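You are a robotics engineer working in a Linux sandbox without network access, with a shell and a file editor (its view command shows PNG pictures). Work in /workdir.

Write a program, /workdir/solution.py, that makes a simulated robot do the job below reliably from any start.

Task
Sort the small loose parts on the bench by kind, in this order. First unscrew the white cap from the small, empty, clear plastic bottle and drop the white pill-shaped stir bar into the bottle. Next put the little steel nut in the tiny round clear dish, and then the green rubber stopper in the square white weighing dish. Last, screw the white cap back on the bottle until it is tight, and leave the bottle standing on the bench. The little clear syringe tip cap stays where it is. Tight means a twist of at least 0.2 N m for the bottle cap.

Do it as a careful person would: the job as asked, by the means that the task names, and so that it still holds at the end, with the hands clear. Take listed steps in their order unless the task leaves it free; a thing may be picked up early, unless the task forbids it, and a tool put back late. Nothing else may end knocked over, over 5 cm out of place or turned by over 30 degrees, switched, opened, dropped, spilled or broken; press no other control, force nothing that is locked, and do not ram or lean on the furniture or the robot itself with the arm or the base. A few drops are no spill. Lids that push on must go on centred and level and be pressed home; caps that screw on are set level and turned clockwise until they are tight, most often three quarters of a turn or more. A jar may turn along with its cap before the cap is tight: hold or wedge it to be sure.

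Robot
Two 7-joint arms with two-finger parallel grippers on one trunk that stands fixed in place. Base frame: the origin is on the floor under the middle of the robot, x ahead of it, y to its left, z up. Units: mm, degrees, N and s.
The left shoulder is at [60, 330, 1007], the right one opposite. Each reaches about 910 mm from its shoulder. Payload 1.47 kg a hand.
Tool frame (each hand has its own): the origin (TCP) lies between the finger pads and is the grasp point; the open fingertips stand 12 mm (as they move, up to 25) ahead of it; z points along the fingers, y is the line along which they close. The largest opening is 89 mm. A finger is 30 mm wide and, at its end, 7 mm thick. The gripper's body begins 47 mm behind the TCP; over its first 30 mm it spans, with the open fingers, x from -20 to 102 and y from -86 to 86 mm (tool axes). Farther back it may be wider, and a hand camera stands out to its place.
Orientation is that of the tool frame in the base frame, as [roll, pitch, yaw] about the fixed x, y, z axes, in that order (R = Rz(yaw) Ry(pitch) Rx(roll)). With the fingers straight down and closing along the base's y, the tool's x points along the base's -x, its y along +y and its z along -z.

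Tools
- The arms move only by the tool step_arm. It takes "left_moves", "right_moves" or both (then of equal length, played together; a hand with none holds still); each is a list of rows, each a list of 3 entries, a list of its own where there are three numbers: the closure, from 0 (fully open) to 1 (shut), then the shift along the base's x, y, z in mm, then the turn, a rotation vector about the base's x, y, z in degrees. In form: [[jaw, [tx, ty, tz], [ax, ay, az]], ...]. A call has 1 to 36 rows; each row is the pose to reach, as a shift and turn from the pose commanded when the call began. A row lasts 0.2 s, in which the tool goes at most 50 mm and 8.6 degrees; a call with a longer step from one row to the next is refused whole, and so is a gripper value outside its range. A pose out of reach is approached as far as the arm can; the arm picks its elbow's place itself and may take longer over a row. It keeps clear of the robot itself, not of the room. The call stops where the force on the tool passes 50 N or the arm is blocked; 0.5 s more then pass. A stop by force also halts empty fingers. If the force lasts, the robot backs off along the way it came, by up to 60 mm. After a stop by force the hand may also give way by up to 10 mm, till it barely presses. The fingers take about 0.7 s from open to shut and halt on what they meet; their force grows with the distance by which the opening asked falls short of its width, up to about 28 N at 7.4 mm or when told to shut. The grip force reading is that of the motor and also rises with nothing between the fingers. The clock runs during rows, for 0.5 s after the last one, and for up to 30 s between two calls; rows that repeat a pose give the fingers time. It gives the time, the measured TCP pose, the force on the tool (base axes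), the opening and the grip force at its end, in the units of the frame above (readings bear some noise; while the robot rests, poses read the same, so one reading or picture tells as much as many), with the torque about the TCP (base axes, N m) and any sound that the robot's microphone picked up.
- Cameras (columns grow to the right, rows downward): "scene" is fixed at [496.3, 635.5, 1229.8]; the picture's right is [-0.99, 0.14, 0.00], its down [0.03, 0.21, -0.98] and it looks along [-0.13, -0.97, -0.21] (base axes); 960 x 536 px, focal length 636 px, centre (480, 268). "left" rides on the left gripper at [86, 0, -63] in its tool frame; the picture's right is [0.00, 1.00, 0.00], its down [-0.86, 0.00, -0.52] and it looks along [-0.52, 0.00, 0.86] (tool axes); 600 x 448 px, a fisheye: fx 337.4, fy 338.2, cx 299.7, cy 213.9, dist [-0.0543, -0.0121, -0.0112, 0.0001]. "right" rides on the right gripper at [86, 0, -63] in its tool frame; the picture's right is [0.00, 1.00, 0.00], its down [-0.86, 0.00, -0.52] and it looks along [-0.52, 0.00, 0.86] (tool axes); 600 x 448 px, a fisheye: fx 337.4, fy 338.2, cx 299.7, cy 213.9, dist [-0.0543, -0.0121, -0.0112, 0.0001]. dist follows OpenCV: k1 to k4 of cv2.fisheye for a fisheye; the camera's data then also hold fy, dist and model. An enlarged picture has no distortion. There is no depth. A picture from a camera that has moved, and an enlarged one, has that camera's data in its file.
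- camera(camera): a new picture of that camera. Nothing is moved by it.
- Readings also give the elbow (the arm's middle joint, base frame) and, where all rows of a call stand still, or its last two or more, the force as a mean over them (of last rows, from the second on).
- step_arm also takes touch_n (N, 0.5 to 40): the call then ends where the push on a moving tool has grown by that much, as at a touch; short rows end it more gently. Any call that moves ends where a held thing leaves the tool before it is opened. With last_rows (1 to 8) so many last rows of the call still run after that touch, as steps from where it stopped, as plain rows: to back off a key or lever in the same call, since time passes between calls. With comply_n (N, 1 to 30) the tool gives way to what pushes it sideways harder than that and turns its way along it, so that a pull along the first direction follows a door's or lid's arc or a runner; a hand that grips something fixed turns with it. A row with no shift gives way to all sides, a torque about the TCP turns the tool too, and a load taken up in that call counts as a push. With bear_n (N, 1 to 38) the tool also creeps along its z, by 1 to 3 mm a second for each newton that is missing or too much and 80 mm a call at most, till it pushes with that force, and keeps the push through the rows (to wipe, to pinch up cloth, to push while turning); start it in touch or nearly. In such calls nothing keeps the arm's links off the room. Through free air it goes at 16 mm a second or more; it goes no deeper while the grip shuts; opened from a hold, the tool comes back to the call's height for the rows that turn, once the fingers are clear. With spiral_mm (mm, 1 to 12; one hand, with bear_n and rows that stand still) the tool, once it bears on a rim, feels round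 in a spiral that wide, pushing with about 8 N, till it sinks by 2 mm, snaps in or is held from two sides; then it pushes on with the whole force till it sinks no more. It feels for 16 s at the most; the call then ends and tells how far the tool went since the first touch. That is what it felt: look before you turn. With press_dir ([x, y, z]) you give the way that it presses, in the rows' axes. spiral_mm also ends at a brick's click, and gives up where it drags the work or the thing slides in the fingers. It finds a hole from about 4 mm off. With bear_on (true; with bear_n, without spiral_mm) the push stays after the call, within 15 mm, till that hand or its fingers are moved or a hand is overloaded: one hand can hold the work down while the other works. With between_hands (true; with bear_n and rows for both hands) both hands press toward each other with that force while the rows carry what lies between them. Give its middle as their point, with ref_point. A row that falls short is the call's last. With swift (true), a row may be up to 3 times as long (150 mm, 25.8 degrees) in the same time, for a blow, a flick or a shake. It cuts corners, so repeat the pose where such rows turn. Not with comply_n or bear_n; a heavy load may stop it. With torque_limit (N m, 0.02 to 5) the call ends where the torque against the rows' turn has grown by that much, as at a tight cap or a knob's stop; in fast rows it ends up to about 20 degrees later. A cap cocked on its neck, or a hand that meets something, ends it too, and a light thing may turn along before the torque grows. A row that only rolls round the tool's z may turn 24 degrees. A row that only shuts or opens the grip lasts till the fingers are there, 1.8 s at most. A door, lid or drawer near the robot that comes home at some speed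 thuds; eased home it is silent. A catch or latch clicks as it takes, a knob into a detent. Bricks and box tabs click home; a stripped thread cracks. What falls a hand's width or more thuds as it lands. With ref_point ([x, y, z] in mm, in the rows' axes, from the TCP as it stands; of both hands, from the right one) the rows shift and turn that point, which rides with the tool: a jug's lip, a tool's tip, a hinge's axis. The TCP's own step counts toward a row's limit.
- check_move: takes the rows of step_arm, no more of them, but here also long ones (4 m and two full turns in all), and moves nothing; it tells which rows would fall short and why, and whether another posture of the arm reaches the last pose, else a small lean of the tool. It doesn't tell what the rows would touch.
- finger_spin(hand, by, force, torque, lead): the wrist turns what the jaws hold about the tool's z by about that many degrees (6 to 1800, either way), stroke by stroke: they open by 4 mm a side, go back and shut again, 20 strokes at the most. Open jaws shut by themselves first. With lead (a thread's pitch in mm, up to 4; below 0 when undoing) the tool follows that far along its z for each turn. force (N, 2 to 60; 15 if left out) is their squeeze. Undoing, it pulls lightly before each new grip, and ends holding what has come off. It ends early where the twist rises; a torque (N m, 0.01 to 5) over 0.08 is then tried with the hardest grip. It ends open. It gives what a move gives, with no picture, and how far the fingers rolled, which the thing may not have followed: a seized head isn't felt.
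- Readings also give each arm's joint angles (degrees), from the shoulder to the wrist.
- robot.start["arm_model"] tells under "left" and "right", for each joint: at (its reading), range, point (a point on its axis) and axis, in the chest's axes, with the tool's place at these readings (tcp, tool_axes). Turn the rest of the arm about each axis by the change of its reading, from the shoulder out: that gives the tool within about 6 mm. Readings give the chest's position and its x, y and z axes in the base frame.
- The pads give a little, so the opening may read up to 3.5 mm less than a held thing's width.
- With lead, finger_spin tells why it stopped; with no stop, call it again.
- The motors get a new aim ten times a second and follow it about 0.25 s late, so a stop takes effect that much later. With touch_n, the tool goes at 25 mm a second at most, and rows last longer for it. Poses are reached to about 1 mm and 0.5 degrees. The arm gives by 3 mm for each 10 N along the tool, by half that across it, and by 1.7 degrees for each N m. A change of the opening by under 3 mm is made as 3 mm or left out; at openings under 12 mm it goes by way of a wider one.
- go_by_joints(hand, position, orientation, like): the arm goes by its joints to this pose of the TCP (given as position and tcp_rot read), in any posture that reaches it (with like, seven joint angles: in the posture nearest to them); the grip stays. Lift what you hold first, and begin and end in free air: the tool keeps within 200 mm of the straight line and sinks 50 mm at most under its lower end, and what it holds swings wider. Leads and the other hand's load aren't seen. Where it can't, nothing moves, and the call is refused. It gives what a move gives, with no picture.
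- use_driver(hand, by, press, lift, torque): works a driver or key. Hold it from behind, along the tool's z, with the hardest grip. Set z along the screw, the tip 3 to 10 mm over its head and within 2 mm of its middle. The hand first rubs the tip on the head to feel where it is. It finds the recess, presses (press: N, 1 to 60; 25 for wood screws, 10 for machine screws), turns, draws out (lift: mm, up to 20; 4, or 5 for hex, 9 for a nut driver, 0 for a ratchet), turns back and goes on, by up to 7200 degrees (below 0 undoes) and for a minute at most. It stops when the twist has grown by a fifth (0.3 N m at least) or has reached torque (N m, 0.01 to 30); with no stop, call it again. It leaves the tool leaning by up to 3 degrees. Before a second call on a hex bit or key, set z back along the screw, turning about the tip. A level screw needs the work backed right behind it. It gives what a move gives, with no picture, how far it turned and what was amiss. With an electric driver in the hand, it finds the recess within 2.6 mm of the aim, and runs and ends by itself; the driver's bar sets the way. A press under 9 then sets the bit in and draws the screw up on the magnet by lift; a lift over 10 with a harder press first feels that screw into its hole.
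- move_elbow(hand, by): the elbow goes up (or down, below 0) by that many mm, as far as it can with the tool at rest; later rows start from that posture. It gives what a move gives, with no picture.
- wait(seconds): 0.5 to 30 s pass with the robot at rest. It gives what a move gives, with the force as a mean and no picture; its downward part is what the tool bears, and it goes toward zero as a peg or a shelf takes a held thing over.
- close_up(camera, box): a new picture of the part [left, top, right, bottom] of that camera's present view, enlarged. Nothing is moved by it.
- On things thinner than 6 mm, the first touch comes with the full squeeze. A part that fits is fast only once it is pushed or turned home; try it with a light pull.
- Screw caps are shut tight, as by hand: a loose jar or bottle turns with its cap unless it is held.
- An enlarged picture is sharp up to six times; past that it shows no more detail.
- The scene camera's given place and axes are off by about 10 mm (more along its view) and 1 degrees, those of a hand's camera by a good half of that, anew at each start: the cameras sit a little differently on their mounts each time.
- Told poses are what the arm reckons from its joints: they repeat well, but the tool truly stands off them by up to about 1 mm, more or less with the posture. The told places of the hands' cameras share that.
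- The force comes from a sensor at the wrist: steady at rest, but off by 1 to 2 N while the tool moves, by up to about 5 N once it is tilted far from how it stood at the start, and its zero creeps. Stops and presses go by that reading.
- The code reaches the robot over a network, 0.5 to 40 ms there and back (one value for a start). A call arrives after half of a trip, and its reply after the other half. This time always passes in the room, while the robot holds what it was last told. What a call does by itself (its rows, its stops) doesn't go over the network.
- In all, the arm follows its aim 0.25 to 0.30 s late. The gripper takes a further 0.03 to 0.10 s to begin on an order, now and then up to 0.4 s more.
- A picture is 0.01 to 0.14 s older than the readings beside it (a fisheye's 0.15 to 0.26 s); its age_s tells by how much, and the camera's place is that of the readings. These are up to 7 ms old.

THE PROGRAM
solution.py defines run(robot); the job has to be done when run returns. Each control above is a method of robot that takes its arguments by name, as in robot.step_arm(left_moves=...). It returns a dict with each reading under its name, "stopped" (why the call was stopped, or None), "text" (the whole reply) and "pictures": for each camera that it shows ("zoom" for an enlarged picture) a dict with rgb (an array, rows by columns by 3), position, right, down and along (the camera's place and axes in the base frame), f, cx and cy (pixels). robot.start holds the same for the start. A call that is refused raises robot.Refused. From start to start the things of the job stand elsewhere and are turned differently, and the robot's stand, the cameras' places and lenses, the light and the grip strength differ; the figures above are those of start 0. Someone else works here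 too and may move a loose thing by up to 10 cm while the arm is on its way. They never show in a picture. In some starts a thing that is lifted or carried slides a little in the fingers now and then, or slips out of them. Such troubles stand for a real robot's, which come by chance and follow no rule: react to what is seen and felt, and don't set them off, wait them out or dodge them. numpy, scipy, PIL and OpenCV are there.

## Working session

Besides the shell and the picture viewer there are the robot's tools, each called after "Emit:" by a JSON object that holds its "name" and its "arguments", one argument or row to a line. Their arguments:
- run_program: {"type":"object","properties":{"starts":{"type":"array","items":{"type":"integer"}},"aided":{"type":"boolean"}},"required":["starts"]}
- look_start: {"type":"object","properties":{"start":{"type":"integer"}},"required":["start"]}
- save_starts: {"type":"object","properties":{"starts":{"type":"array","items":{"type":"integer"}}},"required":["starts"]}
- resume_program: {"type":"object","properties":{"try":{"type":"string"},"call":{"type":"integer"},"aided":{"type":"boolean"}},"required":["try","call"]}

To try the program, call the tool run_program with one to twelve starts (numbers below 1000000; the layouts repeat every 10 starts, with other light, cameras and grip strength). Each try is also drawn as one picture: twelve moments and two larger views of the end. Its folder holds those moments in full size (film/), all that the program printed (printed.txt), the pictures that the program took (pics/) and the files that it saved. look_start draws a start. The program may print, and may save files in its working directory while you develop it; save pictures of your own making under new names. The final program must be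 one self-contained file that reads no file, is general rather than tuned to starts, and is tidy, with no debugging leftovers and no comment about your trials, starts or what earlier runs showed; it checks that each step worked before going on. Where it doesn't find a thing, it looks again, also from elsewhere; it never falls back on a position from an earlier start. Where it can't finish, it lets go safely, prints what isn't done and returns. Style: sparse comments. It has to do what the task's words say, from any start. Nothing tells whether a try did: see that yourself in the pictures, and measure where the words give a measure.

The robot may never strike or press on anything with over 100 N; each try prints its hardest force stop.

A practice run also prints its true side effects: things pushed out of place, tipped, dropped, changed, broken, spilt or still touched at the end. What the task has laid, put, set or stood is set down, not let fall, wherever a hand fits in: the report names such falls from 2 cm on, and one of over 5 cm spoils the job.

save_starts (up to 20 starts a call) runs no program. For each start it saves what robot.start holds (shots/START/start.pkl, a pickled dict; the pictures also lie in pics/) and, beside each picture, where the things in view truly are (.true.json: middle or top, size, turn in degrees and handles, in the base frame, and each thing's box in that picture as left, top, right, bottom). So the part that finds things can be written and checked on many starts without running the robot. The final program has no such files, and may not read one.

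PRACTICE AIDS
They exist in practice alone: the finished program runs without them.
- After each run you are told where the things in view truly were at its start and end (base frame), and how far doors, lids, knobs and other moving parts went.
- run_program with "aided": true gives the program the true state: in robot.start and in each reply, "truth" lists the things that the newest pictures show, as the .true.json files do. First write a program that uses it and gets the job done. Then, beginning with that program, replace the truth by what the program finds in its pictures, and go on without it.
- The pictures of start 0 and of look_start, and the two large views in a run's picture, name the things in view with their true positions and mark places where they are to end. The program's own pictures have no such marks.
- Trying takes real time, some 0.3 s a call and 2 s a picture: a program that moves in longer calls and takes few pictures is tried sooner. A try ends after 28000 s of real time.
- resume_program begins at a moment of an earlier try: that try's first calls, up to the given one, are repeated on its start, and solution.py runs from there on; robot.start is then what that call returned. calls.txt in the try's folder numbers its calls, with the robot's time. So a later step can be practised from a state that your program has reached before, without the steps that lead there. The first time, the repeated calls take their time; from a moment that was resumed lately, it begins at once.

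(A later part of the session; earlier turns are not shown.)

```bash
cd /workdir && cat src/c_view.py src/d_find.py
```

```text
def fingertip(gap):
    """How far the fingertips stand ahead of the TCP."""
    return float(np.interp(gap, [0, 10, 20, 33, 50, 70, 89], [24.3, 25.2, 25.2, 24.8, 22.8, 18.5, 12.2]))


class Grid:
    """A level raster; index [i, j] runs along x and y."""

    def __init__(self, low, high, step):
        self.low, self.step = np.asarray(low, float), step
        self.shape = tuple(int(n) + 1 for n in (np.asarray(high) - self.low) / step)
        self.centre = (self.low + high) / 2

    @classmethod
    def around(cls, centre, half, step):
        return cls(np.asarray(centre)[:2] - half, np.asarray(centre)[:2] + half, step)

    def place(self, index):
        return self.low + self.step * np.asarray(index, float)

    def index(self, xy):
        return (np.asarray(xy)[..., :2] - self.low) / self.step

    def points(self):
        return self.place(np.moveaxis(np.indices(self.shape), 0, -1))


class View:
    """An enlarged picture of a hand's camera, with the hand's pose; `offset` corrects the camera's told place."""

    def __init__(self, picture, gap, offset):
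        self.rgb, self.focal = np.asarray(picture["rgb"], np.float32), picture["f"]
        camera = np.column_stack([picture["right"], picture["down"], picture["along"]])
        self.lens = np.array([[self.focal, 0, picture["cx"]], [0, self.focal, picture["cy"]], [0, 0, 1]]) @ camera.T
        self.gap, self.offset = gap, offset
        self.axes = camera @ CAMERA_AXES.T
        self.position = picture["position"] - self.axes @ CAMERA_PLACE

    @property
    def eye(self):
        return self.position + self.axes @ (CAMERA_PLACE + self.offset)

    def project(self, points):
        q = (np.asarray(points) - self.eye) @ self.lens.T
        return q[..., :2] / np.maximum(q[..., 2:], 1e-6)

    def project_tool(self, points):
        return self.project(self.position + np.asarray(points) @ self.axes.T)

    def clear(self):
        """1 where the picture is not taken up by the hand's own fingers."""
        mask = np.ones(self.rgb.shape[:2], np.float32)
        tip, inner = fingertip(self.gap), self.gap / 2 - 1.2
        for side in (-1, 1):
            for outer, front, back in ((inner + 9.5, tip + 1.2, tip - 12), (inner + 16, tip - 9, -25), (95, tip - 45, -45)):
                corners = [[x, side * y, z] for x in (-16.5, 16.5) for y in (inner, outer) for z in (front, back)]
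                outline = np.clip(self.project_tool(corners), -5000, 5000).astype(np.int32)
                cv2.fillConvexPoly(mask, cv2.convexHull(outline), 0)
        return mask

    def bench_colour(self):
        pixels = self.rgb[::6, ::6].reshape(-1, 3)
        tone = pixels.mean(1)
        return np.median(pixels[tone >= np.percentile(tone, 65)], axis=0)

    def onto(self, image, grid, height):
        """The image as it falls on the level plane `height` over the bench."""
        corner = at(grid.low, BENCH + height) - self.eye
        warp = self.lens @ np.column_stack([[0, grid.step, 0], [grid.step, 0, 0], corner])
        return cv2.warpPerspective(image, warp, grid.shape[::-1], flags=cv2.INTER_LINEAR | cv2.WARP_INVERSE_MAP)

    def flatten(self, grid, height):
        """Colours on that plane, and where they are valid."""
        pixels = grid.step * self.focal / np.linalg.norm(at(grid.centre, BENCH + height) - self.eye)
        image = cv2.GaussianBlur(self.rgb, (0, 0), 0.4 * pixels) if pixels > 1.2 else self.rgb
        return self.onto(image, grid, height), self.onto(self.clear(), grid, height) > 0.99


def camera_offset(views):
    """Where the camera really sits against its told place (tool axes), from the outline of the open fingers."""
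    brightest = np.max([cv2.GaussianBlur(v.rgb.mean(2), (0, 0), 1.3) for v in views], axis=0) + 8
    view = views[0]
    tip, inner = fingertip(view.gap), view.gap / 2
    edges = [([15, inner + 3, tip], [15, inner + 6, tip], [1, 0, 1]),
             ([15, inner + 7, tip - 2], [15, inner + 7, tip - 9], [0, 1, 0]),
             ([11, inner, tip - 1], [-10, inner, tip - 1], [0, -1, 0]),
             ([-14, inner, tip - 5], [-14, inner, tip - 14], [-1, -1, 0])]
    points = np.concatenate([np.linspace(a, b, 6) * [1, side, 1] for a, b, _ in edges for side in (-1, 1)])
    outward = np.concatenate([np.tile(n, (6, 1)) * [1, side, 1] for _, _, n in edges for side in (-1, 1)])
    outward = 0.4 * outward / np.linalg.norm(outward, axis=1, keepdims=True)

    def contrast(offsets):
        pixels = [view.project_tool(points + k * outward + view.offset - offsets[:, None]) for k in (1, -1)]
        bright, dark = [ndimage.map_coordinates(brightest, [p[..., 1], p[..., 0]], order=1, mode="nearest") for p in pixels]
        return np.tanh(2 * (bright - dark) / (bright + dark)).mean(1)

    sight = np.array([[0.66, 0, 0.75], [0, 1, 0], [-0.75, 0, 0.66]])
    best = np.zeros(3)
    for span, count in ((18, 61), (1.2, 13), (0.3, 7)):
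        across, along = np.linspace(-span, span, count), np.linspace(-span, span, 13) * (1 if span > 5 else 3)
        offsets = best + np.stack(np.meshgrid(across, across, along), -1).reshape(-1, 3) @ sight
        scores = contrast(offsets)
        best = offsets[np.argmax(scores)]
    return best


NORMALS = np.exp(1j * np.radians(np.arange(1, 362, 2.0)))


def evenly(corners):
    """Evenly spaced points and their normals along a closed line, as complex numbers."""
    run = np.r_[0, np.cumsum(np.abs(np.diff(corners)))]
    points = np.interp(np.linspace(0, run[-1], 600, endpoint=False), run, corners)
    tangents = np.roll(points, -1) - np.roll(points, 1)
    return points, -1j * tangents / np.abs(tangents)


def square(side, radius, _slope=0):
    return evenly((np.sign(NORMALS.real) + 1j * np.sign(NORMALS.imag)) * (side / 2 - radius) + radius * NORMALS)


def ring(radius):
    return partial(square, 2 * radius, radius)


def roller(length, radius, slope):
    """The outline of a cylinder lying along x, seen along a ray that shifts by `slope` for each unit of height."""
    across, upward = NORMALS.imag, (NORMALS * np.conj(slope)).real
    return evenly(np.sign(NORMALS.real) * length / 2 + radius * (1j * across + slope * upward) / np.hypot(across, upward))


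# outlines: (height over the bench, outline, weight); core: radius of the solid middle; alone: radius of the bare bench around it.
Shape = namedtuple("Shape", "outlines core alone turns", defaults=(0, (0,)))
SHAPES = {
    ("capped", "upright"): Shape([(111.5, ring(16.4), 1.0), (90.5, ring(16.5), 0.4), (64, ring(30.4), 0.7)], 12),
    ("bottle", "upright"): Shape([(110, ring(10.5), 1.0), (84, ring(12), 0.5), (64, ring(30.4), 1.0), (66, ring(27.7), 0.6)], 8),
    ("cap", "upright"): Shape([(20.5, ring(16.3), 1.0), (0, ring(16.5), 0.4)], 12),
    ("cap", "inverted"): Shape([(21, ring(16.3), 1.0), (21, ring(13.5), 1.0), (0, ring(16.5), 0.4)], 12),
    ("cap", "lying"): Shape([(16.5, partial(roller, 21, 16.4), 1.0)], 8, 28, range(0, 180, 5)),
    ("bar", "lying"): Shape([(4, partial(roller, 18.3, 4.1), 1.0)], 3, 15, range(0, 180, 10)),
    ("nut", "upright"): Shape([(4, ring(5.8), 1.0), (5, ring(2.7), 0.5)], 2.2, 12),
    ("nut", "lying"): Shape([(5.5, partial(roller, 5, 5.8), 1.0)], 2, 13, range(0, 180, 15)),
    ("dish", "upright"): Shape([(7, ring(21.3), 1.0), (1, ring(21), 0.7)], 16),
    ("tray", "upright"): Shape([(26, partial(square, 74, 12), 1.0)], 30, 0, range(0, 90, 4)),
}
Sighting = namedtuple("Sighting", "score xy turn pose", defaults=(0.0, "upright"))


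def edges_of(image, valid, step):
    """Sharp edges of any contrast, as complex numbers with twice the angle of their normal."""
    sigma = max(0.8, 0.35 / step)
    detail = cv2.GaussianBlur(image, (0, 0), sigma) - cv2.GaussianBlur(image, (0, 0), 4 * sigma)
    gradient = cv2.Sobel(detail, -1, 0, 1, scale=sigma / 8) + 1j * cv2.Sobel(detail, -1, 1, 0, scale=sigma / 8)
    valid = ndimage.binary_erosion(valid, iterations=int(4 * sigma), border_value=1)
    energy = (np.abs(gradient) ** 2).mean(2).astype(np.float32) * valid
    grain = max(0.06, np.percentile(energy[valid], 35) * 5) if valid.any() else 1.0
    field = (gradient ** 2).mean(2) * valid / (0.6 * energy + 0.6 * cv2.GaussianBlur(energy, (0, 0), 3 * sigma) + grain)
    return field.astype(np.complex64), energy / grain


def stamp(points, values, step, blur):
    half = int(np.abs(points).max() / step + 3 * blur + 2)
    kernel = np.zeros((2 * half + 1,) * 2, np.float32)
    np.add.at(kernel, (np.rint(points.real / step).astype(int) + half, np.rint(points.imag / step).astype(int) + half), values / len(points))
    return cv2.GaussianBlur(kernel, (0, 0), blur)


def correlate(image, kernel):
    return cv2.filter2D(np.ascontiguousarray(image, np.float32), -1, kernel, borderType=cv2.BORDER_CONSTANT)


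def tint(colours, bench):
    relative = (colours + 5) / (bench + 5)
    return np.ptp(relative, axis=-1) / relative.max(-1)


def misfit(view, grid, kind, shape, image, valid, energy):
    """How far each place's colours and surroundings speak against the thing."""
    bench = view.bench_colour()
    core = cv2.blur(image, (int(1.6 * shape.core / grid.step) | 1,) * 2)
    tone = core.mean(2) / bench.mean()
    doubt = 3 * np.maximum(0, tint(core, bench) - (0.3 if kind == "nut" else 0.14))
    doubt += 1 - cv2.blur(valid.astype(np.float32), (int(2 * shape.core / grid.step) | 1,) * 2)
    if kind != "nut":
        doubt += 2 * np.maximum(0, 0.55 - tone)
    if shape.alone:
        around = stamp(shape.alone * NORMALS, 1, grid.step, 1 / grid.step)
        seen = np.maximum(correlate(valid, around), 0.1)
        outside = np.maximum(correlate(image.mean(2) * valid, around) / seen / bench.mean(), 0.01)
        doubt += 0.6 * correlate(energy > 8, around) / seen + 2 * np.maximum(0, 0.6 - outside)
        doubt += 2 * np.maximum(0, tone / outside - 0.7 if kind == "nut" else 0.8 - tone / outside)
    return doubt


def sightings(view, centre, half, step, kind, tumbled=True):
    """The places in a square where the thing fits the picture best, in its usual pose or in any."""
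    grid = Grid.around(centre, half, 1.6 * step if kind == "tray" else step)
    if kind == "stopper":
        return green_sightings(view, grid)
    poses = [pose for name, pose in SHAPES if name == kind]
    found = [s for pose in poses[:None if tumbled else 1] for s in outline_sightings(view, grid, kind, pose)]
    return sorted(found, key=lambda s: -s.score)[:5]


def outline_sightings(view, grid, kind, pose):
    shape, ray = SHAPES[kind, pose], at(grid.centre, BENCH) - view.eye
    planes = {height: view.flatten(grid, height) for height, _, _ in shape.outlines}
    edges = {height: edges_of(*plane, grid.step) for height, plane in planes.items()}
    blur = max(0.7, 0.4 / grid.step)
    best, turns = np.full(grid.shape, -1, np.float32), np.zeros(grid.shape)
    for angle in shape.turns:
        spin, score = np.exp(1j * np.radians(angle)), 0
        for height, outline, weight in shape.outlines:
            points, normals = outline(complex(*ray[:2]) / ray[2] / spin)
            for part in (np.real, np.imag):
                kernel = stamp(points * spin, part((normals * spin) ** 2), grid.step, blur)
                score += weight * correlate(part(edges[height][0]), kernel)
        turns[score > best] = angle
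        best = np.maximum(best, score)
    top = shape.outlines[0][0]
    best = best / sum(max(0, weight) for _, _, weight in shape.outlines) - misfit(view, grid, kind, shape, *planes[top], edges[top][1])
    peaks = np.argwhere((best == ndimage.maximum_filter(best, int(16 / grid.step))) & (best > 0.15))
    return [Sighting(float(best[i, j]), grid.place((i, j)), turns[i, j], pose) for i, j in peaks]


def green_sightings(view, grid):
    """Fits the stopper, on either end or on its side, to each green patch."""
    red, green, blue = np.moveaxis(cv2.GaussianBlur(view.rgb, (0, 0), 1) / view.bench_colour(), -1, 0)
    mask = (green - np.maximum(red, blue) > 0.2 * green + 0.02).astype(np.float32)
    labels, _ = ndimage.label(view.onto(mask, grid, 20) > 0.5)
    valid = view.onto(view.clear(), grid, 20) > 0.5
    poses = [("upright", 0, UP, 18), ("inverted", 0, -UP, 18)]
    poses += [("lying", a, at(0.98 * unit(a), 0.17), 11) for a in range(0, 360, 15)]
    found = []
    for label in np.flatnonzero(np.bincount(labels.ravel())[1:] * grid.step ** 2 > 250) + 1:
        patch = labels == label
        middle, fits = grid.place(ndimage.center_of_mass(patch)), []
        for pose, angle, axis, height in poses:
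            across = np.linalg.svd(axis[None])[2][1:]
            circle = np.array([unit(a) for a in range(0, 360, 20)]) @ across
            xy = middle
            for _ in range(3):
                drawn = np.zeros(grid.shape, np.uint8)
                for part in (((18, 13.3), (6, 13.3)), ((6, 10.5), (-18, 8.3))):
                    rays = np.concatenate([at(xy, BENCH + height) + axis * h + circle * r for h, r in part]) - view.eye
                    outline = grid.index(view.eye + rays * (BENCH + 20 - view.eye[2]) / rays[:, 2:])
                    cv2.fillConvexPoly(drawn, cv2.convexHull(np.rint(8 * outline[:, ::-1]).astype(np.int32)), 1, shift=3)
                drawn &= valid
                if drawn.any():
                    xy = xy + middle - grid.place(np.argwhere(drawn).mean(0))
            overlap = (drawn & patch).sum() / (drawn | patch).sum()
            fits.append(Sighting(overlap - 0.25 + 0.02 * (pose == "upright"), xy, angle, pose))
        found.append(max(fits, key=lambda s: s.score))
    return sorted(found, key=lambda s: -s.score)


def leads_in(views, kind, front, tumbled=True):
    """The likeliest places behind the bench's front edge; a place counts by its two best pictures."""
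    sighted = [s for view in views for s in sightings(view, view.eye, 250, 0.7, kind, tumbled) if s.xy[0] > front - 8]
    rest, joined = sorted(sighted, key=lambda s: -s.score), []
    while rest:
        near = [np.linalg.norm(s.xy - rest[0].xy) < 9 for s in rest]
        group = [s for s, close in zip(rest, near) if close]
        rest = [s for s, close in zip(rest, near) if not close]
        joined.append(group[0]._replace(score=sum(s.score for s in group[:2]) / 2, xy=np.mean([s.xy for s in group[:3]], axis=0)))
    return sorted(joined, key=lambda s: -s.score)[:4]


def has_changed(before, after, xy):
    """Whether something new lies on the floor of the bottle at that place."""
    grid = Grid.around(xy, 32, 0.4)
    old, new = (cv2.GaussianBlur(view.flatten(grid, 8)[0].mean(2) / view.bench_colour().mean(), (0, 0), 1) for view in (before, after))
    change = np.maximum(new - ndimage.maximum_filter(old, 7), ndimage.minimum_filter(old, 7) - new)
    floor = np.linalg.norm(grid.points() - xy, axis=2) < 30
    return (change[floor] > 0.03).sum() * grid.step ** 2 > 20
```

```bash
cd /workdir && cat src/e_map.py src/f_plan.py
```

```text
def cover(view):
    """1 where the picture shows something other than the bare bench."""
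    bench, smooth = view.bench_colour(), cv2.GaussianBlur(view.rgb, (0, 0), 1)
    energy = edges_of(view.rgb, view.clear() > 0, 1.0)[1]
    marks = (smooth.mean(2) < 0.55 * bench.mean()) | (tint(smooth, bench) > 0.13) | (energy > 6)
    marks = cv2.morphologyEx(marks.astype(np.uint8), cv2.MORPH_CLOSE, np.ones((9, 9), np.uint8))
    holes, _ = ndimage.label(marks == 0)
    marks |= (np.bincount(holes.ravel()) < (0.14 * view.focal) ** 2)[holes]
    return cv2.dilate(marks, np.ones((5, 5), np.uint8)).astype(np.float32)


class Clutter:
    """What else stands on the bench, as the space that looks covered in every picture."""

    STEP, LEVELS = 4.0, 45

    def __init__(self, views):
        self.grid = grid = Grid([300, -600], [900, 620], self.STEP)
        x = grid.points()[..., 0]
        masks = [(view, cover(view), view.clear()) for view in views]

        def votes(height, front):
            seen, covered = np.zeros(grid.shape), np.zeros(grid.shape)
            for view, marks, clear in masks:
                behind = view.eye[0] + (x - view.eye[0]) * (view.eye[2] - BENCH) / (view.eye[2] - BENCH - height)
                visible = (view.onto(clear, grid, height) > 0.99) & (behind > front)
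                seen += visible
                covered += visible & (view.onto(marks, grid, height) > 0.3)
            return seen, covered

        seen, covered = votes(0, 0)
        border = (covered.sum(1) > 0.55 * seen.sum(1)) & (x[:, 0] < 530)
        self.front = x[border, 0].max(initial=390)
        standing, self.height = x > self.front + 8, np.zeros(grid.shape)
        for height in np.arange(12, 136, 8.0):
            seen, covered = votes(height, self.front + 6)
            standing &= covered == seen
            self.height[standing] = height + 4
        thin = (self.height > 0) & ~ndimage.binary_opening(self.height > 0, np.ones((1, 4)))
        seams = ndimage.binary_dilation(thin.sum(0) > 15)[None] & thin
        self.height = ndimage.grey_closing(np.where(seams, 0, self.height), 5)
        self.distance = None

    def stands_at(self, xy):
        return self.room(at(xy, BENCH)[None])[0] < 1

    def forget(self, xy, radius):
        self.height[np.linalg.norm(self.grid.points() - xy, axis=2) < radius] = 0
        self.distance = None

    def room(self, points):
        """Distance from each point to the clutter."""
        if self.distance is None:
            self.distance = ndimage.distance_transform_edt(self.height[..., None] <= self.STEP * np.arange(self.LEVELS), self.STEP)
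        index = np.concatenate([self.grid.index(points), (points[..., 2:] - BENCH) / self.STEP], axis=-1)
        return ndimage.map_coordinates(self.distance, np.moveaxis(index, -1, 0), order=1, mode="nearest")


def block(x, y, z):
    axes = [np.linspace(low, high, int((high - low) / 13) + 2) for low, high in (x, y, z)]
    return np.stack(np.meshgrid(*axes), -1).reshape(-1, 3)


def hand_points(gap):
    """Points over the gripper, its camera and the wrist, in tool axes."""
    tip, inner, knuckle = fingertip(gap), gap / 2, np.interp(gap, [0, 33, 89], [60, 68, 88])
    finger = np.concatenate([block((-15, 15), (inner, inner + 7), (tip - 11, tip)), block((-15, 15), (inner, inner + 13), (tip - 40, tip - 11)),
                             block((-15, 15), (inner + 13, knuckle), (-50, -36))])
    wrist = [at(42 * unit(a), z) for a in range(0, 360, 40) for z in range(-280, -140, 25)]
    return np.concatenate([finger, finger * [1, -1, 1], block((-26, 36), (-51, 51), (-60, -47)), block((-26, 36), (-51, 51), (-140, -100)),
                           block((40, 114), (-13, 13), (-75, -62)), block((-59, -33), (-18, 18), (-117, -77)), wrist])


# Upright cylinders (radius, height) that each thing fills.
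BULK = {"capped": [(31, 82), (17, 112)], "bottle": [(31, 82), (12, 109)], "cap": [(17, 21)], "bar": [(10, 8)], "nut": [(6, 5)],
        "dish": [(22, 7)], "stopper": [(16, 36)], "tray": [(48, 26)]}

# middle, tips: heights of the grasp point and the fingertips; offsets: where along the tool's x the thing may lie;
# turn: of the tool against a lying thing's axis; roll: the most sideways lean; flips: it is to be set down a quarter turn over.
Grip = namedtuple("Grip", "middle tips opening widths offsets turn roll flips", defaults=(None, 12, False))
GRIPS = {
    ("bar", "lying"): Grip(4, 0, 24, (6, 10), (-12,), 0, 9),
    ("nut", "upright"): Grip(2.5, 0, 26, (3, 14), (0, -9, 9), None, 3),
    ("nut", "lying"): Grip(5.5, 0, 26, (3, 14), (0, -9, 9), 90, 6),
    ("stopper", "upright"): Grip(30, 20, 44, (18, 29), (0,)),
    ("stopper", "inverted"): Grip(28, 17, 42, (12, 29), (0,)),
    ("stopper", "lying"): Grip(12, 3, 44, (12, 29), (0,), 0),
    ("cap", "upright"): Grip(14, 6, 50, (30, 35), (0,)),
    ("cap", "inverted"): Grip(14, 1.5, 50, (30, 35), (-2,), None, 0, True),
    ("cap", "lying"): Grip(16.5, 1.5, 50, (30, 35), (-6,), 0, 0, True),
}
PITCHES, FLIP_PITCH = range(-20, 33, 4), -28

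# middle, up, along: the thing's grasp point and axes in the tool frame; under: how far it reaches below that point.
Load = namedtuple("Load", "kind width middle up along under")
Plan = namedtuple("Plan", "cost pose")


def least_height(axes, opening, floor):
    """The TCP's height at which the lowest corner of the fingers is `floor` over the bench."""
    return BENCH + floor + np.abs(axes[2]) @ [15, opening / 2 + 7, TIP]


class Bench:
    """What is believed to stand where, and the poses that keep clear of it."""

    def __init__(self):
        self.things, self.clutter, self.lane = {}, None, []

    def room(self, points, ignore=()):
        room = self.clutter.room(points)
        bulks = [(seen.xy, *b) for kind, seen in self.things.items() if kind not in ignore for b in BULK[kind]]
        for xy, radius, height in bulks + self.lane:
            beside = np.maximum(0, np.linalg.norm(points[..., :2] - xy, axis=-1) - radius)
            room = np.minimum(room, np.hypot(beside, np.maximum(0, points[..., 2] - BENCH - height)))
        return room

    def crowding(self, pose, points, ignore):
        """0 for a pose with room to spare, over 1 for one that would touch something."""
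        tight = np.maximum(0, 1 - self.room(pose.position + points @ pose.axes.T, ignore) / 22) ** 2
        return tight.max() + 0.03 * tight.sum()

    def best_pose(self, hand, xy, opening, ignore, attitudes, plans_for):
        """The easiest and roomiest plan in reach; `attitudes` holds (azimuth, pitch, roll), `plans_for` takes tool axes."""
        outward, points, options = hand.outward(xy), hand_points(opening), []
        for azimuth, pitch, roll in attitudes:
            lean, inward = pitch * unit(azimuth) + roll * unit(azimuth + 90), abs(wrap(azimuth - outward))
            if inward < 145 and lean @ unit(outward) > -13:
                effort = 0.006 * abs(pitch) + 0.004 * max(0, -pitch) + 0.004 * abs(roll) ** 2 + 0.02 * abs(roll)
                options.append((effort + 0.0004 * abs(wrap(azimuth - hand.azimuth)) + 0.0006 * max(0, inward - 90), azimuth, lean))
        best = Plan(np.inf, None)
        for effort, azimuth, lean in sorted(options, key=lambda option: option[0]):
            if effort > best.cost:
                break
            for price, pose in plans_for(attitude(azimuth, lean)):
                if effort + price < best.cost and hand.reaches(pose):
                    best = min(best, Plan(effort + price + self.crowding(pose, points, ignore), pose), key=lambda plan: plan.cost)
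        return best

    def grasp(self, hand, kind, near=None):
        """The pose to grip the thing from, with about the azimuth `near` if that is given."""
        seen = self.things[kind]
        grip = GRIPS[kind, seen.pose]

        def plans_for(axes):
            height = least_height(axes, grip.opening, grip.tips)
            for x in grip.offsets:
                depth = (BENCH + grip.middle - height - x * axes[2, 0]) / axes[2, 2]
                shallow = max(0, depth - TIP + 0.7 * (grip.middle - grip.tips)) * (not grip.flips)
                yield Plan(0.3 * shallow + 0.005 * abs(x - grip.offsets[0]), Pose(at(seen.xy - (axes @ [x, 0, depth])[:2], height), axes))

        if grip.turn is None:
            azimuths = range(0, 360, 10) if near is None else [near]
        else:
            azimuths = [a for a in seen.turn + grip.turn + np.array([0, 180]) if near is None or abs(wrap(a - near)) < 90]
        attitudes = product(azimuths, [FLIP_PITCH] if grip.flips else PITCHES, range(-grip.roll, grip.roll + 1, 3))
        return self.best_pose(hand, seen.xy, grip.opening, [kind], attitudes, plans_for)

    def release(self, hand, xy, floor, tips, ignore, near=None):
        """The pose that stands the load on a floor of that height, as far as the fingertips' least height allows."""
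        load = hand.load

        def plans_for(axes):
            middle, tilt = axes @ load.middle, np.degrees(np.arccos(min(1, axes[2] @ load.up)))
            height = max(least_height(axes, load.width + 9, tips), BENCH + floor + load.under - middle[2])
            yield Plan((0.1 if load.kind in ("cap", "stopper") else 0.003) * tilt, Pose(at(xy - middle[:2], height), axes))

        level = np.degrees(np.arctan2(load.up[0], -load.up[2]))
        attitudes = product(range(0, 360, 10) if near is None else [near], [level, *PITCHES], range(-12, 13, 3))
        return self.best_pose(hand, xy, load.width + 14, ignore, attitudes, plans_for)

    def free_spot(self, near, hands, ignore=(), room=62):
        """Bare bench close to `near` that the hands reach from straight above."""
        places = Grid([self.clutter.front + 55, -450], [750, 450], 10.0).points().reshape(-1, 2)
        reach = np.max([np.linalg.norm(places - hand.shoulder[:2], axis=1) for hand in hands], axis=0)
        low, high = (self.room(np.column_stack([places, np.full(len(places), BENCH + h)]), ignore) for h in (4, 70))
        cost = 4 * np.maximum(0, room - low) + 3 * np.maximum(0, room + 23 - high) + 0.5 * np.linalg.norm(places - near, axis=1)
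        return places[np.argmin(cost + 0.25 * reach + 1000 * (reach > 635))]

    def hold_poses(self, holder, turner, kind):
        """Poses for holding the bottle from the side, the roomiest first."""
        xy, points, plans = self.things[kind].xy, hand_points(FULL_GAP), []
        for swing in (*range(15, 61, 5), *range(-45, -14, 5)):
            heading = holder.outward(xy) + swing
            if abs(wrap(heading - turner.outward(xy))) < 110:
                pose = hold_pose(xy, heading)
                plans.append(Plan(self.crowding(pose, points, [kind]) + 0.003 * abs(abs(swing) - 32) + 0.15 * (swing < 0), pose))
        return [plan.pose for plan in sorted(plans, key=lambda plan: plan.cost)]


def hold_pose(xy, heading):
    return Pose(at(xy - 8 * unit(heading), BENCH + 54), attitude(heading, 80 * unit(heading)))
```

```bash
cd /workdir && cat src/g_job.py
```

```text
# The least score at which a sighting counts, and the height to look at.
SURE = {"capped": (0.36, 100), "bottle": (0.34, 95), "cap": (0.36, 15), "bar": (0.44, 4), "nut": (0.38, 4), "dish": (0.38, 5),
        "tray": (0.54, 26), "stopper": (0.5, 20)}
# Heights of the floor and of the fingertips when letting go, and the radius that counts as inside.
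TARGETS = {"dish": (1, 8.5, 17), "tray": (4, 8, 30), None: (0, 1, 0)}
RESTS = {"bar": "lying", "nut": "upright", "stopper": "upright", "cap": "upright"}
FAR_LOOKS = [(520, 350, 300), (555, 210, 300), (520, 70, 300)]
NEAR_LOOKS = [(480, y, 210) for y in (440, 300, 160, 20)] + [(620, y, 210) for y in (20, 160, 300, 440)]
HOLD_JOINTS = {True: (50, 30, 12, 105, -125, 55, 140), False: (30, 36, -12, 104, 140, 61, -150)}
UPRIGHT_JOINTS = (20, -15, 0, 105, 0, 90, -90)
CAP_GRIP = BENCH + 122
STROKE = 60
TIGHT = 0.33


class Job:
    def __init__(self, robot):
        self.robot, state = robot, dict(robot.start)
        self.hands = self.left, self.right = [Hand(robot, state, name) for name in ("left", "right")]
        self.bench, self.leads = Bench(), {}
        self.things = self.bench.things
        self.heading = None  # of the left hand while it lies sideways for the bottle
        self.view = None

    # Looking

    def sweep(self, looks, calibrate=False):
        """Both cameras look straight down on the bench, each from several places."""
        views, fingers = [], {hand: [] for hand in self.hands}
        for x, y, height in looks:
            goals = {hand: Pose(np.array([x, y - 420.0 * (hand is self.right), BENCH + height]), attitude(0, (25, 0))) for hand in self.hands}
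            play({hand: hand.path(goal) + [goal] * 4 for hand, goal in goals.items()})
            for hand in self.hands:
                views.append(hand.picture(hand.centre - [0, 0.055 * hand.focal], 0.47 * hand.focal))
                if calibrate:
                    fingers[hand].append(hand.picture(hand.centre + [0, 0.1 * hand.focal], 0.6 * hand.focal))
        if calibrate:
            for hand in self.hands:
                hand.camera_offset += camera_offset(fingers[hand])
        return views

    def survey(self):
        play({hand: hand.path(Pose(np.array([380.0, 380.0 * hand.side, 1220]), hand.aim.axes), hand.home) for hand in self.hands})
        views = self.sweep(FAR_LOOKS, calibrate=True)
        clutter = Clutter(views)
        for kind in ("capped", "bar", "nut", "dish", "stopper", "tray"):
            self.leads[kind] = leads_in(views, kind, clutter.front, tumbled=False)
            if self.leads[kind] and self.leads[kind][0].score > SURE[kind][0] / 2:
                self.things[kind] = self.leads[kind].pop(0)
                clutter.forget(self.things[kind].xy, BULK[kind][0][0] * 1.3 + 10)
        self.bench.clutter = clutter

    def sight(self, hand, kind, half, around=None):
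        """Looks for the thing near where it should be; returns how far from there it is, or None."""
        expected = self.things[kind].xy if around is None else around
        (least, height), clutter = SURE[kind], self.bench.clutter
        half += BULK[kind][0][0]
        self.view = hand.look(at(expected, BENCH + height), half)

        def merit(seen):
            likely = apart(seen.xy, expected) < 8 and kind in self.things
            return seen.score + 0.08 * likely - 0.15 * clutter.stands_at(seen.xy) - (seen.xy[0] < clutter.front - 8)

        best = max(sightings(self.view, expected, half + 20, np.clip(half / 220, 0.4, 0.6), kind), key=merit, default=None)
        if best is None or merit(best) < least:
            return None
        self.things[kind] = best
        return apart(best.xy, expected)

    def watch(self, hand, xy, height, swing=0):
        """Brings the camera itself straight over the place, as nearly as the arm reaches."""
        azimuth = hand.outward(xy) + swing
        axes = attitude(azimuth, 25 * unit(azimuth))
        pose = Pose(at(xy, BENCH + height) - axes @ CAMERA_PLACE, axes)
        while not hand.reaches(pose):
            pose = Pose(pose.position - at(10 * unit(hand.outward(xy)), 0), axes)
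        self.travel(hand, pose)

    def spot(self, kind, xy, height, half, swing=0):
        """Looks down on the place with the hand that is busy anyway, or else the nearer one."""
        hand = min(self.hands, key=lambda hand: apart(xy, hand.shoulder) - 300 * bool(hand.load) + 60 * hand.parked)
        self.watch(hand, xy, height, swing)
        return self.sight(hand, kind, half, xy) is not None

    def search(self, kind):
        """Looks from higher up and from other sides, then at the other likely places, then over the whole bench."""
        self.let_go_of_bottle()
        last = self.things.pop(kind, None)
        if last and any(self.spot(kind, last.xy, *look) for look in ((280, 60), (340, 190), (280, 150, 100), (280, 150, -100))):
            return
        for looks in (None, FAR_LOOKS, NEAR_LOOKS):
            if looks:
                self.withdraw()
                self.leads[kind] = leads_in(self.sweep(looks), kind, self.bench.clutter.front)
            while self.leads.get(kind):
                if self.spot(kind, self.leads[kind].pop(0).xy, 280, 60):
                    return
        raise Failed(f"the {kind} is nowhere to be seen")

    def locate(self, kind):
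        if kind not in self.things or not self.things[kind].score:
            self.search(kind)

    # Moving

    def route(self, hand, goal):
        """Up, across and down again; higher where the left hand's camera stands in the way."""
        height = TRAVEL + 45 * (self.heading is not None)
        ends = [end for end in (hand.aim, goal) if tips_of(end)[2] < BENCH + height - 5]
        return [hand.hover(tips_of(end), height, azimuth_and_lean(end.axes)[0]) for end in ends] + [goal]

    def park(self, hand):
        if not hand.parked:
            hand.move(*self.route(hand, hand.home))

    def withdraw(self):
        self.let_go_of_bottle()
        for hand in self.hands:
            self.park(hand)

    def travel(self, hand, pose, **options):
        if hand is self.left:
            self.let_go_of_bottle()
            self.park(self.right)
        elif self.heading is None:
            self.park(self.left)
        hand.move(*self.route(hand, pose), pose, **options)

    def approach(self, hand, kind, plan, gap=None):
        """Comes down to just over the planned pose, looking twice on the way; returns that pose, corrected."""
        steady = 0
        for _ in range(5):
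            cost, pose = plan(None)
            if cost > 0.8 and self.heading is not None:
                self.let_go_of_bottle()
                continue
            if pose is None:
                raise Retry(f"the {kind} is out of the {hand.name} hand's reach")
            azimuth, before = azimuth_and_lean(pose.axes)[0], self.things[kind]
            self.travel(hand, hand.hover(before.xy, TRAVEL, azimuth), gap=gap)
            moved = self.sight(hand, kind, 110)
            if moved is None:
                self.search(kind)
            if moved is None or moved > 12:
                raise Retry(f"the {kind} has moved")
            if self.things[kind].pose != before.pose and not steady or not (pose := plan(azimuth).pose):
                steady += 1
                continue
            hand.move(raised(pose, 50), step=30)
            moved, steady = self.sight(hand, kind, 30), steady + 1
            if (steady > 1 if moved is None else moved < 8) and (pose := plan(azimuth).pose):
                return pose
        raise Retry(f"no steady sight of the {kind}")

    def pick(self, hand, kind):
        pose = self.approach(hand, kind, partial(self.bench.grasp, hand, kind), GRIPS[kind, self.things[kind].pose].opening)
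        seen = self.things[kind]
        grip = GRIPS[kind, seen.pose]
        hand.move(raised(pose, 35), gap=grip.opening)
        if grip.tips:
            hand.move(pose, touch_n=3)
        else:
            hand.feel(raised(pose, -4), touch_n=2)
            if hand.aim.position[2] > pose.position[2] + 3:
                raise Retry(f"the fingers landed on something beside the {kind}")
            if abs(pose.axes[2, 1]) > 0.03:
                hand.feel(raised(hand.aim, 1), gap=grip.widths[1] + 3, settle=2)
                hand.feel(raised(hand.aim, -6), touch_n=2)
            hand.move(raised(hand.aim, 0.4))
        hand.set_gap(0)
        if not grip.widths[0] < hand.gap < grip.widths[1]:
            raise Retry(f"the fingers missed the {kind}")
        position, axes = hand.aim
        middle = axes.T @ (at(seen.xy, BENCH + grip.middle) - position) * [1, 0, 1]
        up = at(unit(hand.azimuth), 0) if grip.flips else UP
        under = 27 - grip.middle + 3.5 * (seen.pose == "inverted") if grip.flips else grip.middle
        hand.load = Load(kind, hand.gap, middle, axes.T @ up, axes.T @ at(unit(seen.turn), 0), under)
        del self.things[kind]

    def set_down(self, hand, target, xy=None):
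        """Lowers the load into a dish or onto the bench, and lets go."""
        load, (floor, tips, _) = hand.load, TARGETS[target]

        def plan(near):
            return self.bench.release(hand, self.things[target].xy if target else xy, floor, tips, [target], near)

        if target:
            pose = self.approach(hand, target, plan)
        elif pose := plan(None).pose:
            self.travel(hand, raised(pose, 70))
        else:
            raise Retry(f"no room for the {load.kind}")
        hand.move(raised(pose, 18), step=30)
        hand.feel(raised(pose, max(-4, least_height(pose.axes, load.width + 9, tips) - pose.position[2])), touch_n=2)
        if hand.aim.position[2] > pose.position[2] + 12:
            raise Retry(f"something is in the way of the {load.kind}")
        self.things[load.kind] = Sighting(1, (hand.aim.position + hand.aim.axes @ load.middle)[:2], hand.azimuth, RESTS[load.kind])
        hand.set_gap(max(load.width + 9, 20))
        hand.move(raised(hand.aim, 12), raised(hand.aim, 65), step=12)

    def recover(self):
        """Opens and lifts the hands after a mishap, and notes where a lost load may lie."""
        for hand in (self.right, self.left):
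            if hand.dropped:
                self.things[hand.load.kind] = Sighting(0, tips_of(hand.aim)[:2])
                hand.load = None
            if hand is self.left and self.heading is not None:
                continue
            if not hand.load and hand.jaw == 1:
                hand.set_gap(max(hand.gap + 9, 24))
            if tips_of(hand.aim)[2] < BENCH + TRAVEL - 5:
                hand.feel(raised(hand.aim, 30), hand.hover(tips_of(hand.aim), TRAVEL, hand.azimuth), step=25)

    def attempt(self, step, tries=8):
        for number in range(tries):
            try:
                if number:
                    self.recover()
                return step()
            except (Retry, self.robot.Refused) as mishap:
                print(f"{mishap}; trying again")
        raise Failed("too many tries")

    # The parts

    def carrier(self, kind, target):
        """The hand that holds the thing already, or else the one best placed to fetch it."""
        for hand in self.hands:
            if hand.load and hand.load.kind == kind:
                return hand
        self.locate(kind)
        hand = min(self.hands, key=lambda hand: self.bench.grasp(hand, kind).cost + self.strain(hand, kind, target))
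        self.pick(hand, kind)
        return hand

    def strain(self, hand, kind, target):
        """How hard it is for the hand to bring the thing to the target; from 2 on it cannot."""
        if kind == "cap":
            return 3.0 * (hand is self.left)
        distance = apart(self.things[target].xy, hand.shoulder)
        return 2.0 if distance > (830 if target == "bottle" else 775) else max(0, distance - 620) / 400

    def fetch(self, kind, target):
        """Returns a hand that holds the thing as the target needs it, by way of the bench if it has to change hands or be righted."""
        self.locate(target)
        for _ in range(6):
            hand = self.carrier(kind, target)
            if self.strain(hand, kind, target) < 2 and (kind != "cap" or hand.load.up[2] < -0.999):
                return hand
            self.let_go_of_bottle()
            self.set_down(hand, None, self.bench.free_spot(tips_of(hand.aim)[:2], {hand, self.right} if kind == "cap" else self.hands))
        raise Failed(f"the {kind} cannot be brought to the {target}")

    def put(self, kind, target):
        def inside():
            return kind in self.things and apart(self.things[kind].xy, self.things[target].xy) < TARGETS[target][2]

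        self.locate(target)
        if not any(hand.load for hand in self.hands):
            self.locate(kind)
        if inside():
            return
        hand = self.fetch(kind, target)
        self.set_down(hand, target)
        if self.sight(hand, kind, 45) is None:
            self.search(kind)
        if not inside():
            raise Retry(f"the {kind} is not in the {target}")

    def drop_bar(self):
        hand = self.fetch("bar", "bottle")
        self.watch(hand, self.things["bottle"].xy, 280)
        moved = self.sight(hand, "bottle", 50)
        if moved is None:
            self.search("bottle")
        if moved is None or moved > 12:
            raise Retry("the bottle has moved")
        xy, watching, empty = self.things["bottle"].xy, hand.aim, self.view
        along = hand.load.along * -np.sign(hand.load.along[0])
        heading = hand.outward(xy)
        axes = attitude(heading, np.clip(65 - np.degrees(np.arcsin(along[2])), 45, 80) * unit(heading))
        in_neck = Pose(at(xy, BENCH + RIM + 0.5) - axes @ (hand.load.middle + 8 * along), axes)
        hand.move(raised(in_neck, 45), raised(in_neck, 16))
        hand.feel(in_neck, touch_n=2)
        if hand.aim.position[2] > in_neck.position[2] + 4:
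            raise Retry("the bar met the rim")
        hand.set_gap(22)
        hand.move(raised(hand.aim, 50), watching)
        if has_changed(empty, hand.look(at(xy, BENCH + SURE["bottle"][1]), 50 + BULK["bottle"][0][0]), xy):
            return
        if self.spot("bar", xy, 340, 190) and apart(self.things["bar"].xy, xy) > 33:
            raise Retry("the bar fell beside the bottle")
        self.things.pop("bar", None)

    # The cap

    def hold_bottle(self, kind):
        """The left hand comes down beside the bottle, lying nearly flat, and grips its body."""
        left = self.left
        if self.bench.lane:
            return
        self.let_go_of_bottle()
        self.locate(kind)
        self.travel(left, left.hover((tips_of(left.aim)[:2] + [400, 150]) / 2, 230, -60), gap=FULL_GAP)
        for pose in self.bench.hold_poses(left, self.right, kind):
            heading = azimuth_and_lean(pose.axes)[0]
            with suppress(self.robot.Refused):
                left.change_posture(raised(pose, 190), HOLD_JOINTS[wrap(heading - left.outward(pose.position)) > 0])
                self.heading = heading
                break
        else:
            raise Failed("the left hand cannot get at the bottle")
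        left.move(raised(pose, 125))
        moved = self.sight(left, kind, 40)
        if moved is None:
            self.search(kind)
        if moved is None or moved > 12:
            raise Retry("the bottle has moved")
        xy = self.things[kind].xy
        left.move(raised(hold_pose(xy, heading), 100))
        left.move(hold_pose(xy, heading), touch_n=5)
        left.set_gap(0)
        if not 55 < left.gap < 64:
            raise Retry("the left hand missed the bottle")
        if not self.right.reaches(Pose(at(xy, CAP_GRIP + 30), attitude(0))):
            xy = self.bench.free_spot(xy, [self.right], [kind], 70)
            left.move(raised(left.aim, 45), raised(hold_pose(xy, heading), 45), step=20)
            left.feel(raised(hold_pose(xy, heading), -3), touch_n=2)
            self.things[kind] = Sighting(1, xy)
        self.bench.lane = [(xy - back * unit(heading), radius, height)
                           for back, radius, height in ((40, 80, 75), (70, 30, 185), (110, 60, 120), (190, 55, 140), (270, 55, 160), (350, 60, 220))]

    def let_go_of_bottle(self):
        if self.heading is not None:
            self.park(self.right)
            self.bench.lane = []
            self.left.set_gap(FULL_GAP)
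            self.left.feel(Pose(at(self.left.aim.position, BENCH + 244), self.left.aim.axes), step=30)
            self.left.change_posture(Pose(np.array([400.0, 200, 1170]), attitude(-90)), UPRIGHT_JOINTS)
            self.heading = None

    def over_bottle(self, kind, azimuth, gap=None):
        """Brings the right hand over the held bottle; returns the bottle's axis."""
        held = self.things[kind]
        self.travel(self.right, self.right.hover(held.xy, TRAVEL + 15 * (kind == "bottle"), azimuth), gap=gap)
        moved = self.sight(self.right, kind, 12)
        if moved is None or moved > 7:
            self.things[kind] = held
        return self.things[kind].xy

    def regrip(self, xy, height, azimuth):
        right = self.right
        right.set_gap(44)
        right.move(Pose(at(xy, height), right.aim.axes), Pose(at(xy, height), attitude(azimuth)))
        right.set_gap(0)
        if not 30 < right.gap < 35:
            raise Retry("the fingers missed the cap")

    def take_cap_off(self):
        right = self.right
        self.hold_bottle("capped")
        first, last = self.heading - STROKE / 2, self.heading + STROKE / 2
        xy = self.over_bottle("capped", first, 48)
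        right.move(Pose(at(xy, CAP_GRIP), attitude(first)), touch_n=4)
        for stroke in range(14):
            height = CAP_GRIP + 0.5 * min(stroke, 6)
            self.regrip(xy, height, first)
            right.move(Pose(at(xy, height + 0.5), attitude(last)))
            if stroke >= 5 and stroke % 2 and not right.feel(raised(right.aim, 24), touch_n=4) and right.gap > 30:
                self.things["bottle"] = self.things.pop("capped", None) or self.things["bottle"]
                right.load = Load("cap", right.gap, np.array([0, 0, CAP_GRIP - BENCH - 105]), -UP, np.array([1.0, 0, 0]), 14)
                return
        raise Failed("the cap does not come off")

    def unscrew(self):
        if "bottle" not in self.things:
            self.take_cap_off()
        if self.right.load:
            self.set_down(self.right, None, self.bench.free_spot(self.things["bottle"].xy, [self.right]))
        self.let_go_of_bottle()
        self.locate("cap")

    def seat_cap(self):
        """Sets the cap on the neck; returns the place of their axis."""
        right = self.right
        self.hold_bottle("bottle")
        self.fetch("cap", "bottle")
        self.hold_bottle("bottle")
        axes, load = attitude(self.heading + STROKE / 2), right.load
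        xy = self.over_bottle("bottle", self.heading + STROKE / 2) - (axes @ load.middle)[:2]
        seated = Pose(at(xy, BENCH + 94.5 + load.under + load.middle[2]), axes)
        right.move(raised(seated, 28), step=20)
        right.feel(raised(seated, -3), touch_n=3)
        if right.aim.position[2] > seated.position[2] + 9:
            right.feel(right.aim, settle=2, bear_n=6, spiral_mm=5)
        if right.aim.position[2] > seated.position[2] + 9:
            raise Retry("the cap does not sit on the neck")
        self.things["capped"] = self.things.pop("bottle")
        return (right.aim.position + axes @ load.middle)[:2]

    def tighten(self, last):
        """Turns on in small steps as far as this grip goes; tells whether the cap is tight."""
        right, slack = self.right, self.right.twist
        while wrap(right.azimuth - last) > 1:
            right.move(Pose(right.aim.position, attitude(right.azimuth - 2)), settle=1)
            if right.twist - slack > TIGHT:
                return True
        return False

    def screw_on(self):
        right = self.right
        if "capped" in self.things:
            self.take_cap_off()
        xy = self.seat_cap()
        first, last = self.heading + STROKE / 2, self.heading - STROKE / 2
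        turned, snug, tight = 0, False, False
        while not tight:
            if turned > 700:
                raise Retry("the thread does not take")
            self.regrip(xy, CAP_GRIP + max(0, 2.5 - turned / 120), first)
            if snug:
                tight = self.tighten(last)
            else:
                snug = bool(right.feel(Pose(right.aim.position, attitude(last)), bear_n=4, torque_limit=0.15))
            turned += wrap(first - right.azimuth)
        if turned < 150:
            raise Retry("the cap is cocked")
        right.set_gap(50)
        right.move(raised(right.aim, 30))
        self.let_go_of_bottle()
        if not self.spot("capped", self.things["capped"].xy, 300, 40):
            self.search("capped")

    def let_go_safely(self):
        for hand in self.hands:
            def unload(hand=hand):
                if hand.load:
                    self.set_down(hand, None, self.bench.free_spot(tips_of(hand.aim)[:2], [hand]))

            with suppress(Failed):
                self.attempt(unload, 3)
        with suppress(Failed):
            self.attempt(self.withdraw, 3)

    def run(self):
        steps = [("look over the bench", self.survey),
                 ("unscrew the cap", self.unscrew),
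                 ("drop the stir bar into the bottle", self.drop_bar),
                 ("put the nut in the clear dish", partial(self.put, "nut", "dish")),
                 ("put the stopper in the weighing dish", partial(self.put, "stopper", "tray")),
                 ("screw the cap back on", self.screw_on)]
        try:
            while steps:
                self.attempt(steps[0][1])
                steps.pop(0)
        except Failed as reason:
            print(f"Stopped, as {reason}. Not done: {'; '.join(words for words, _ in steps)}.")
            with suppress(Retry, self.robot.Refused):
                self.recover()
        self.let_go_safely()


def run(robot):
    Job(robot).run()
```

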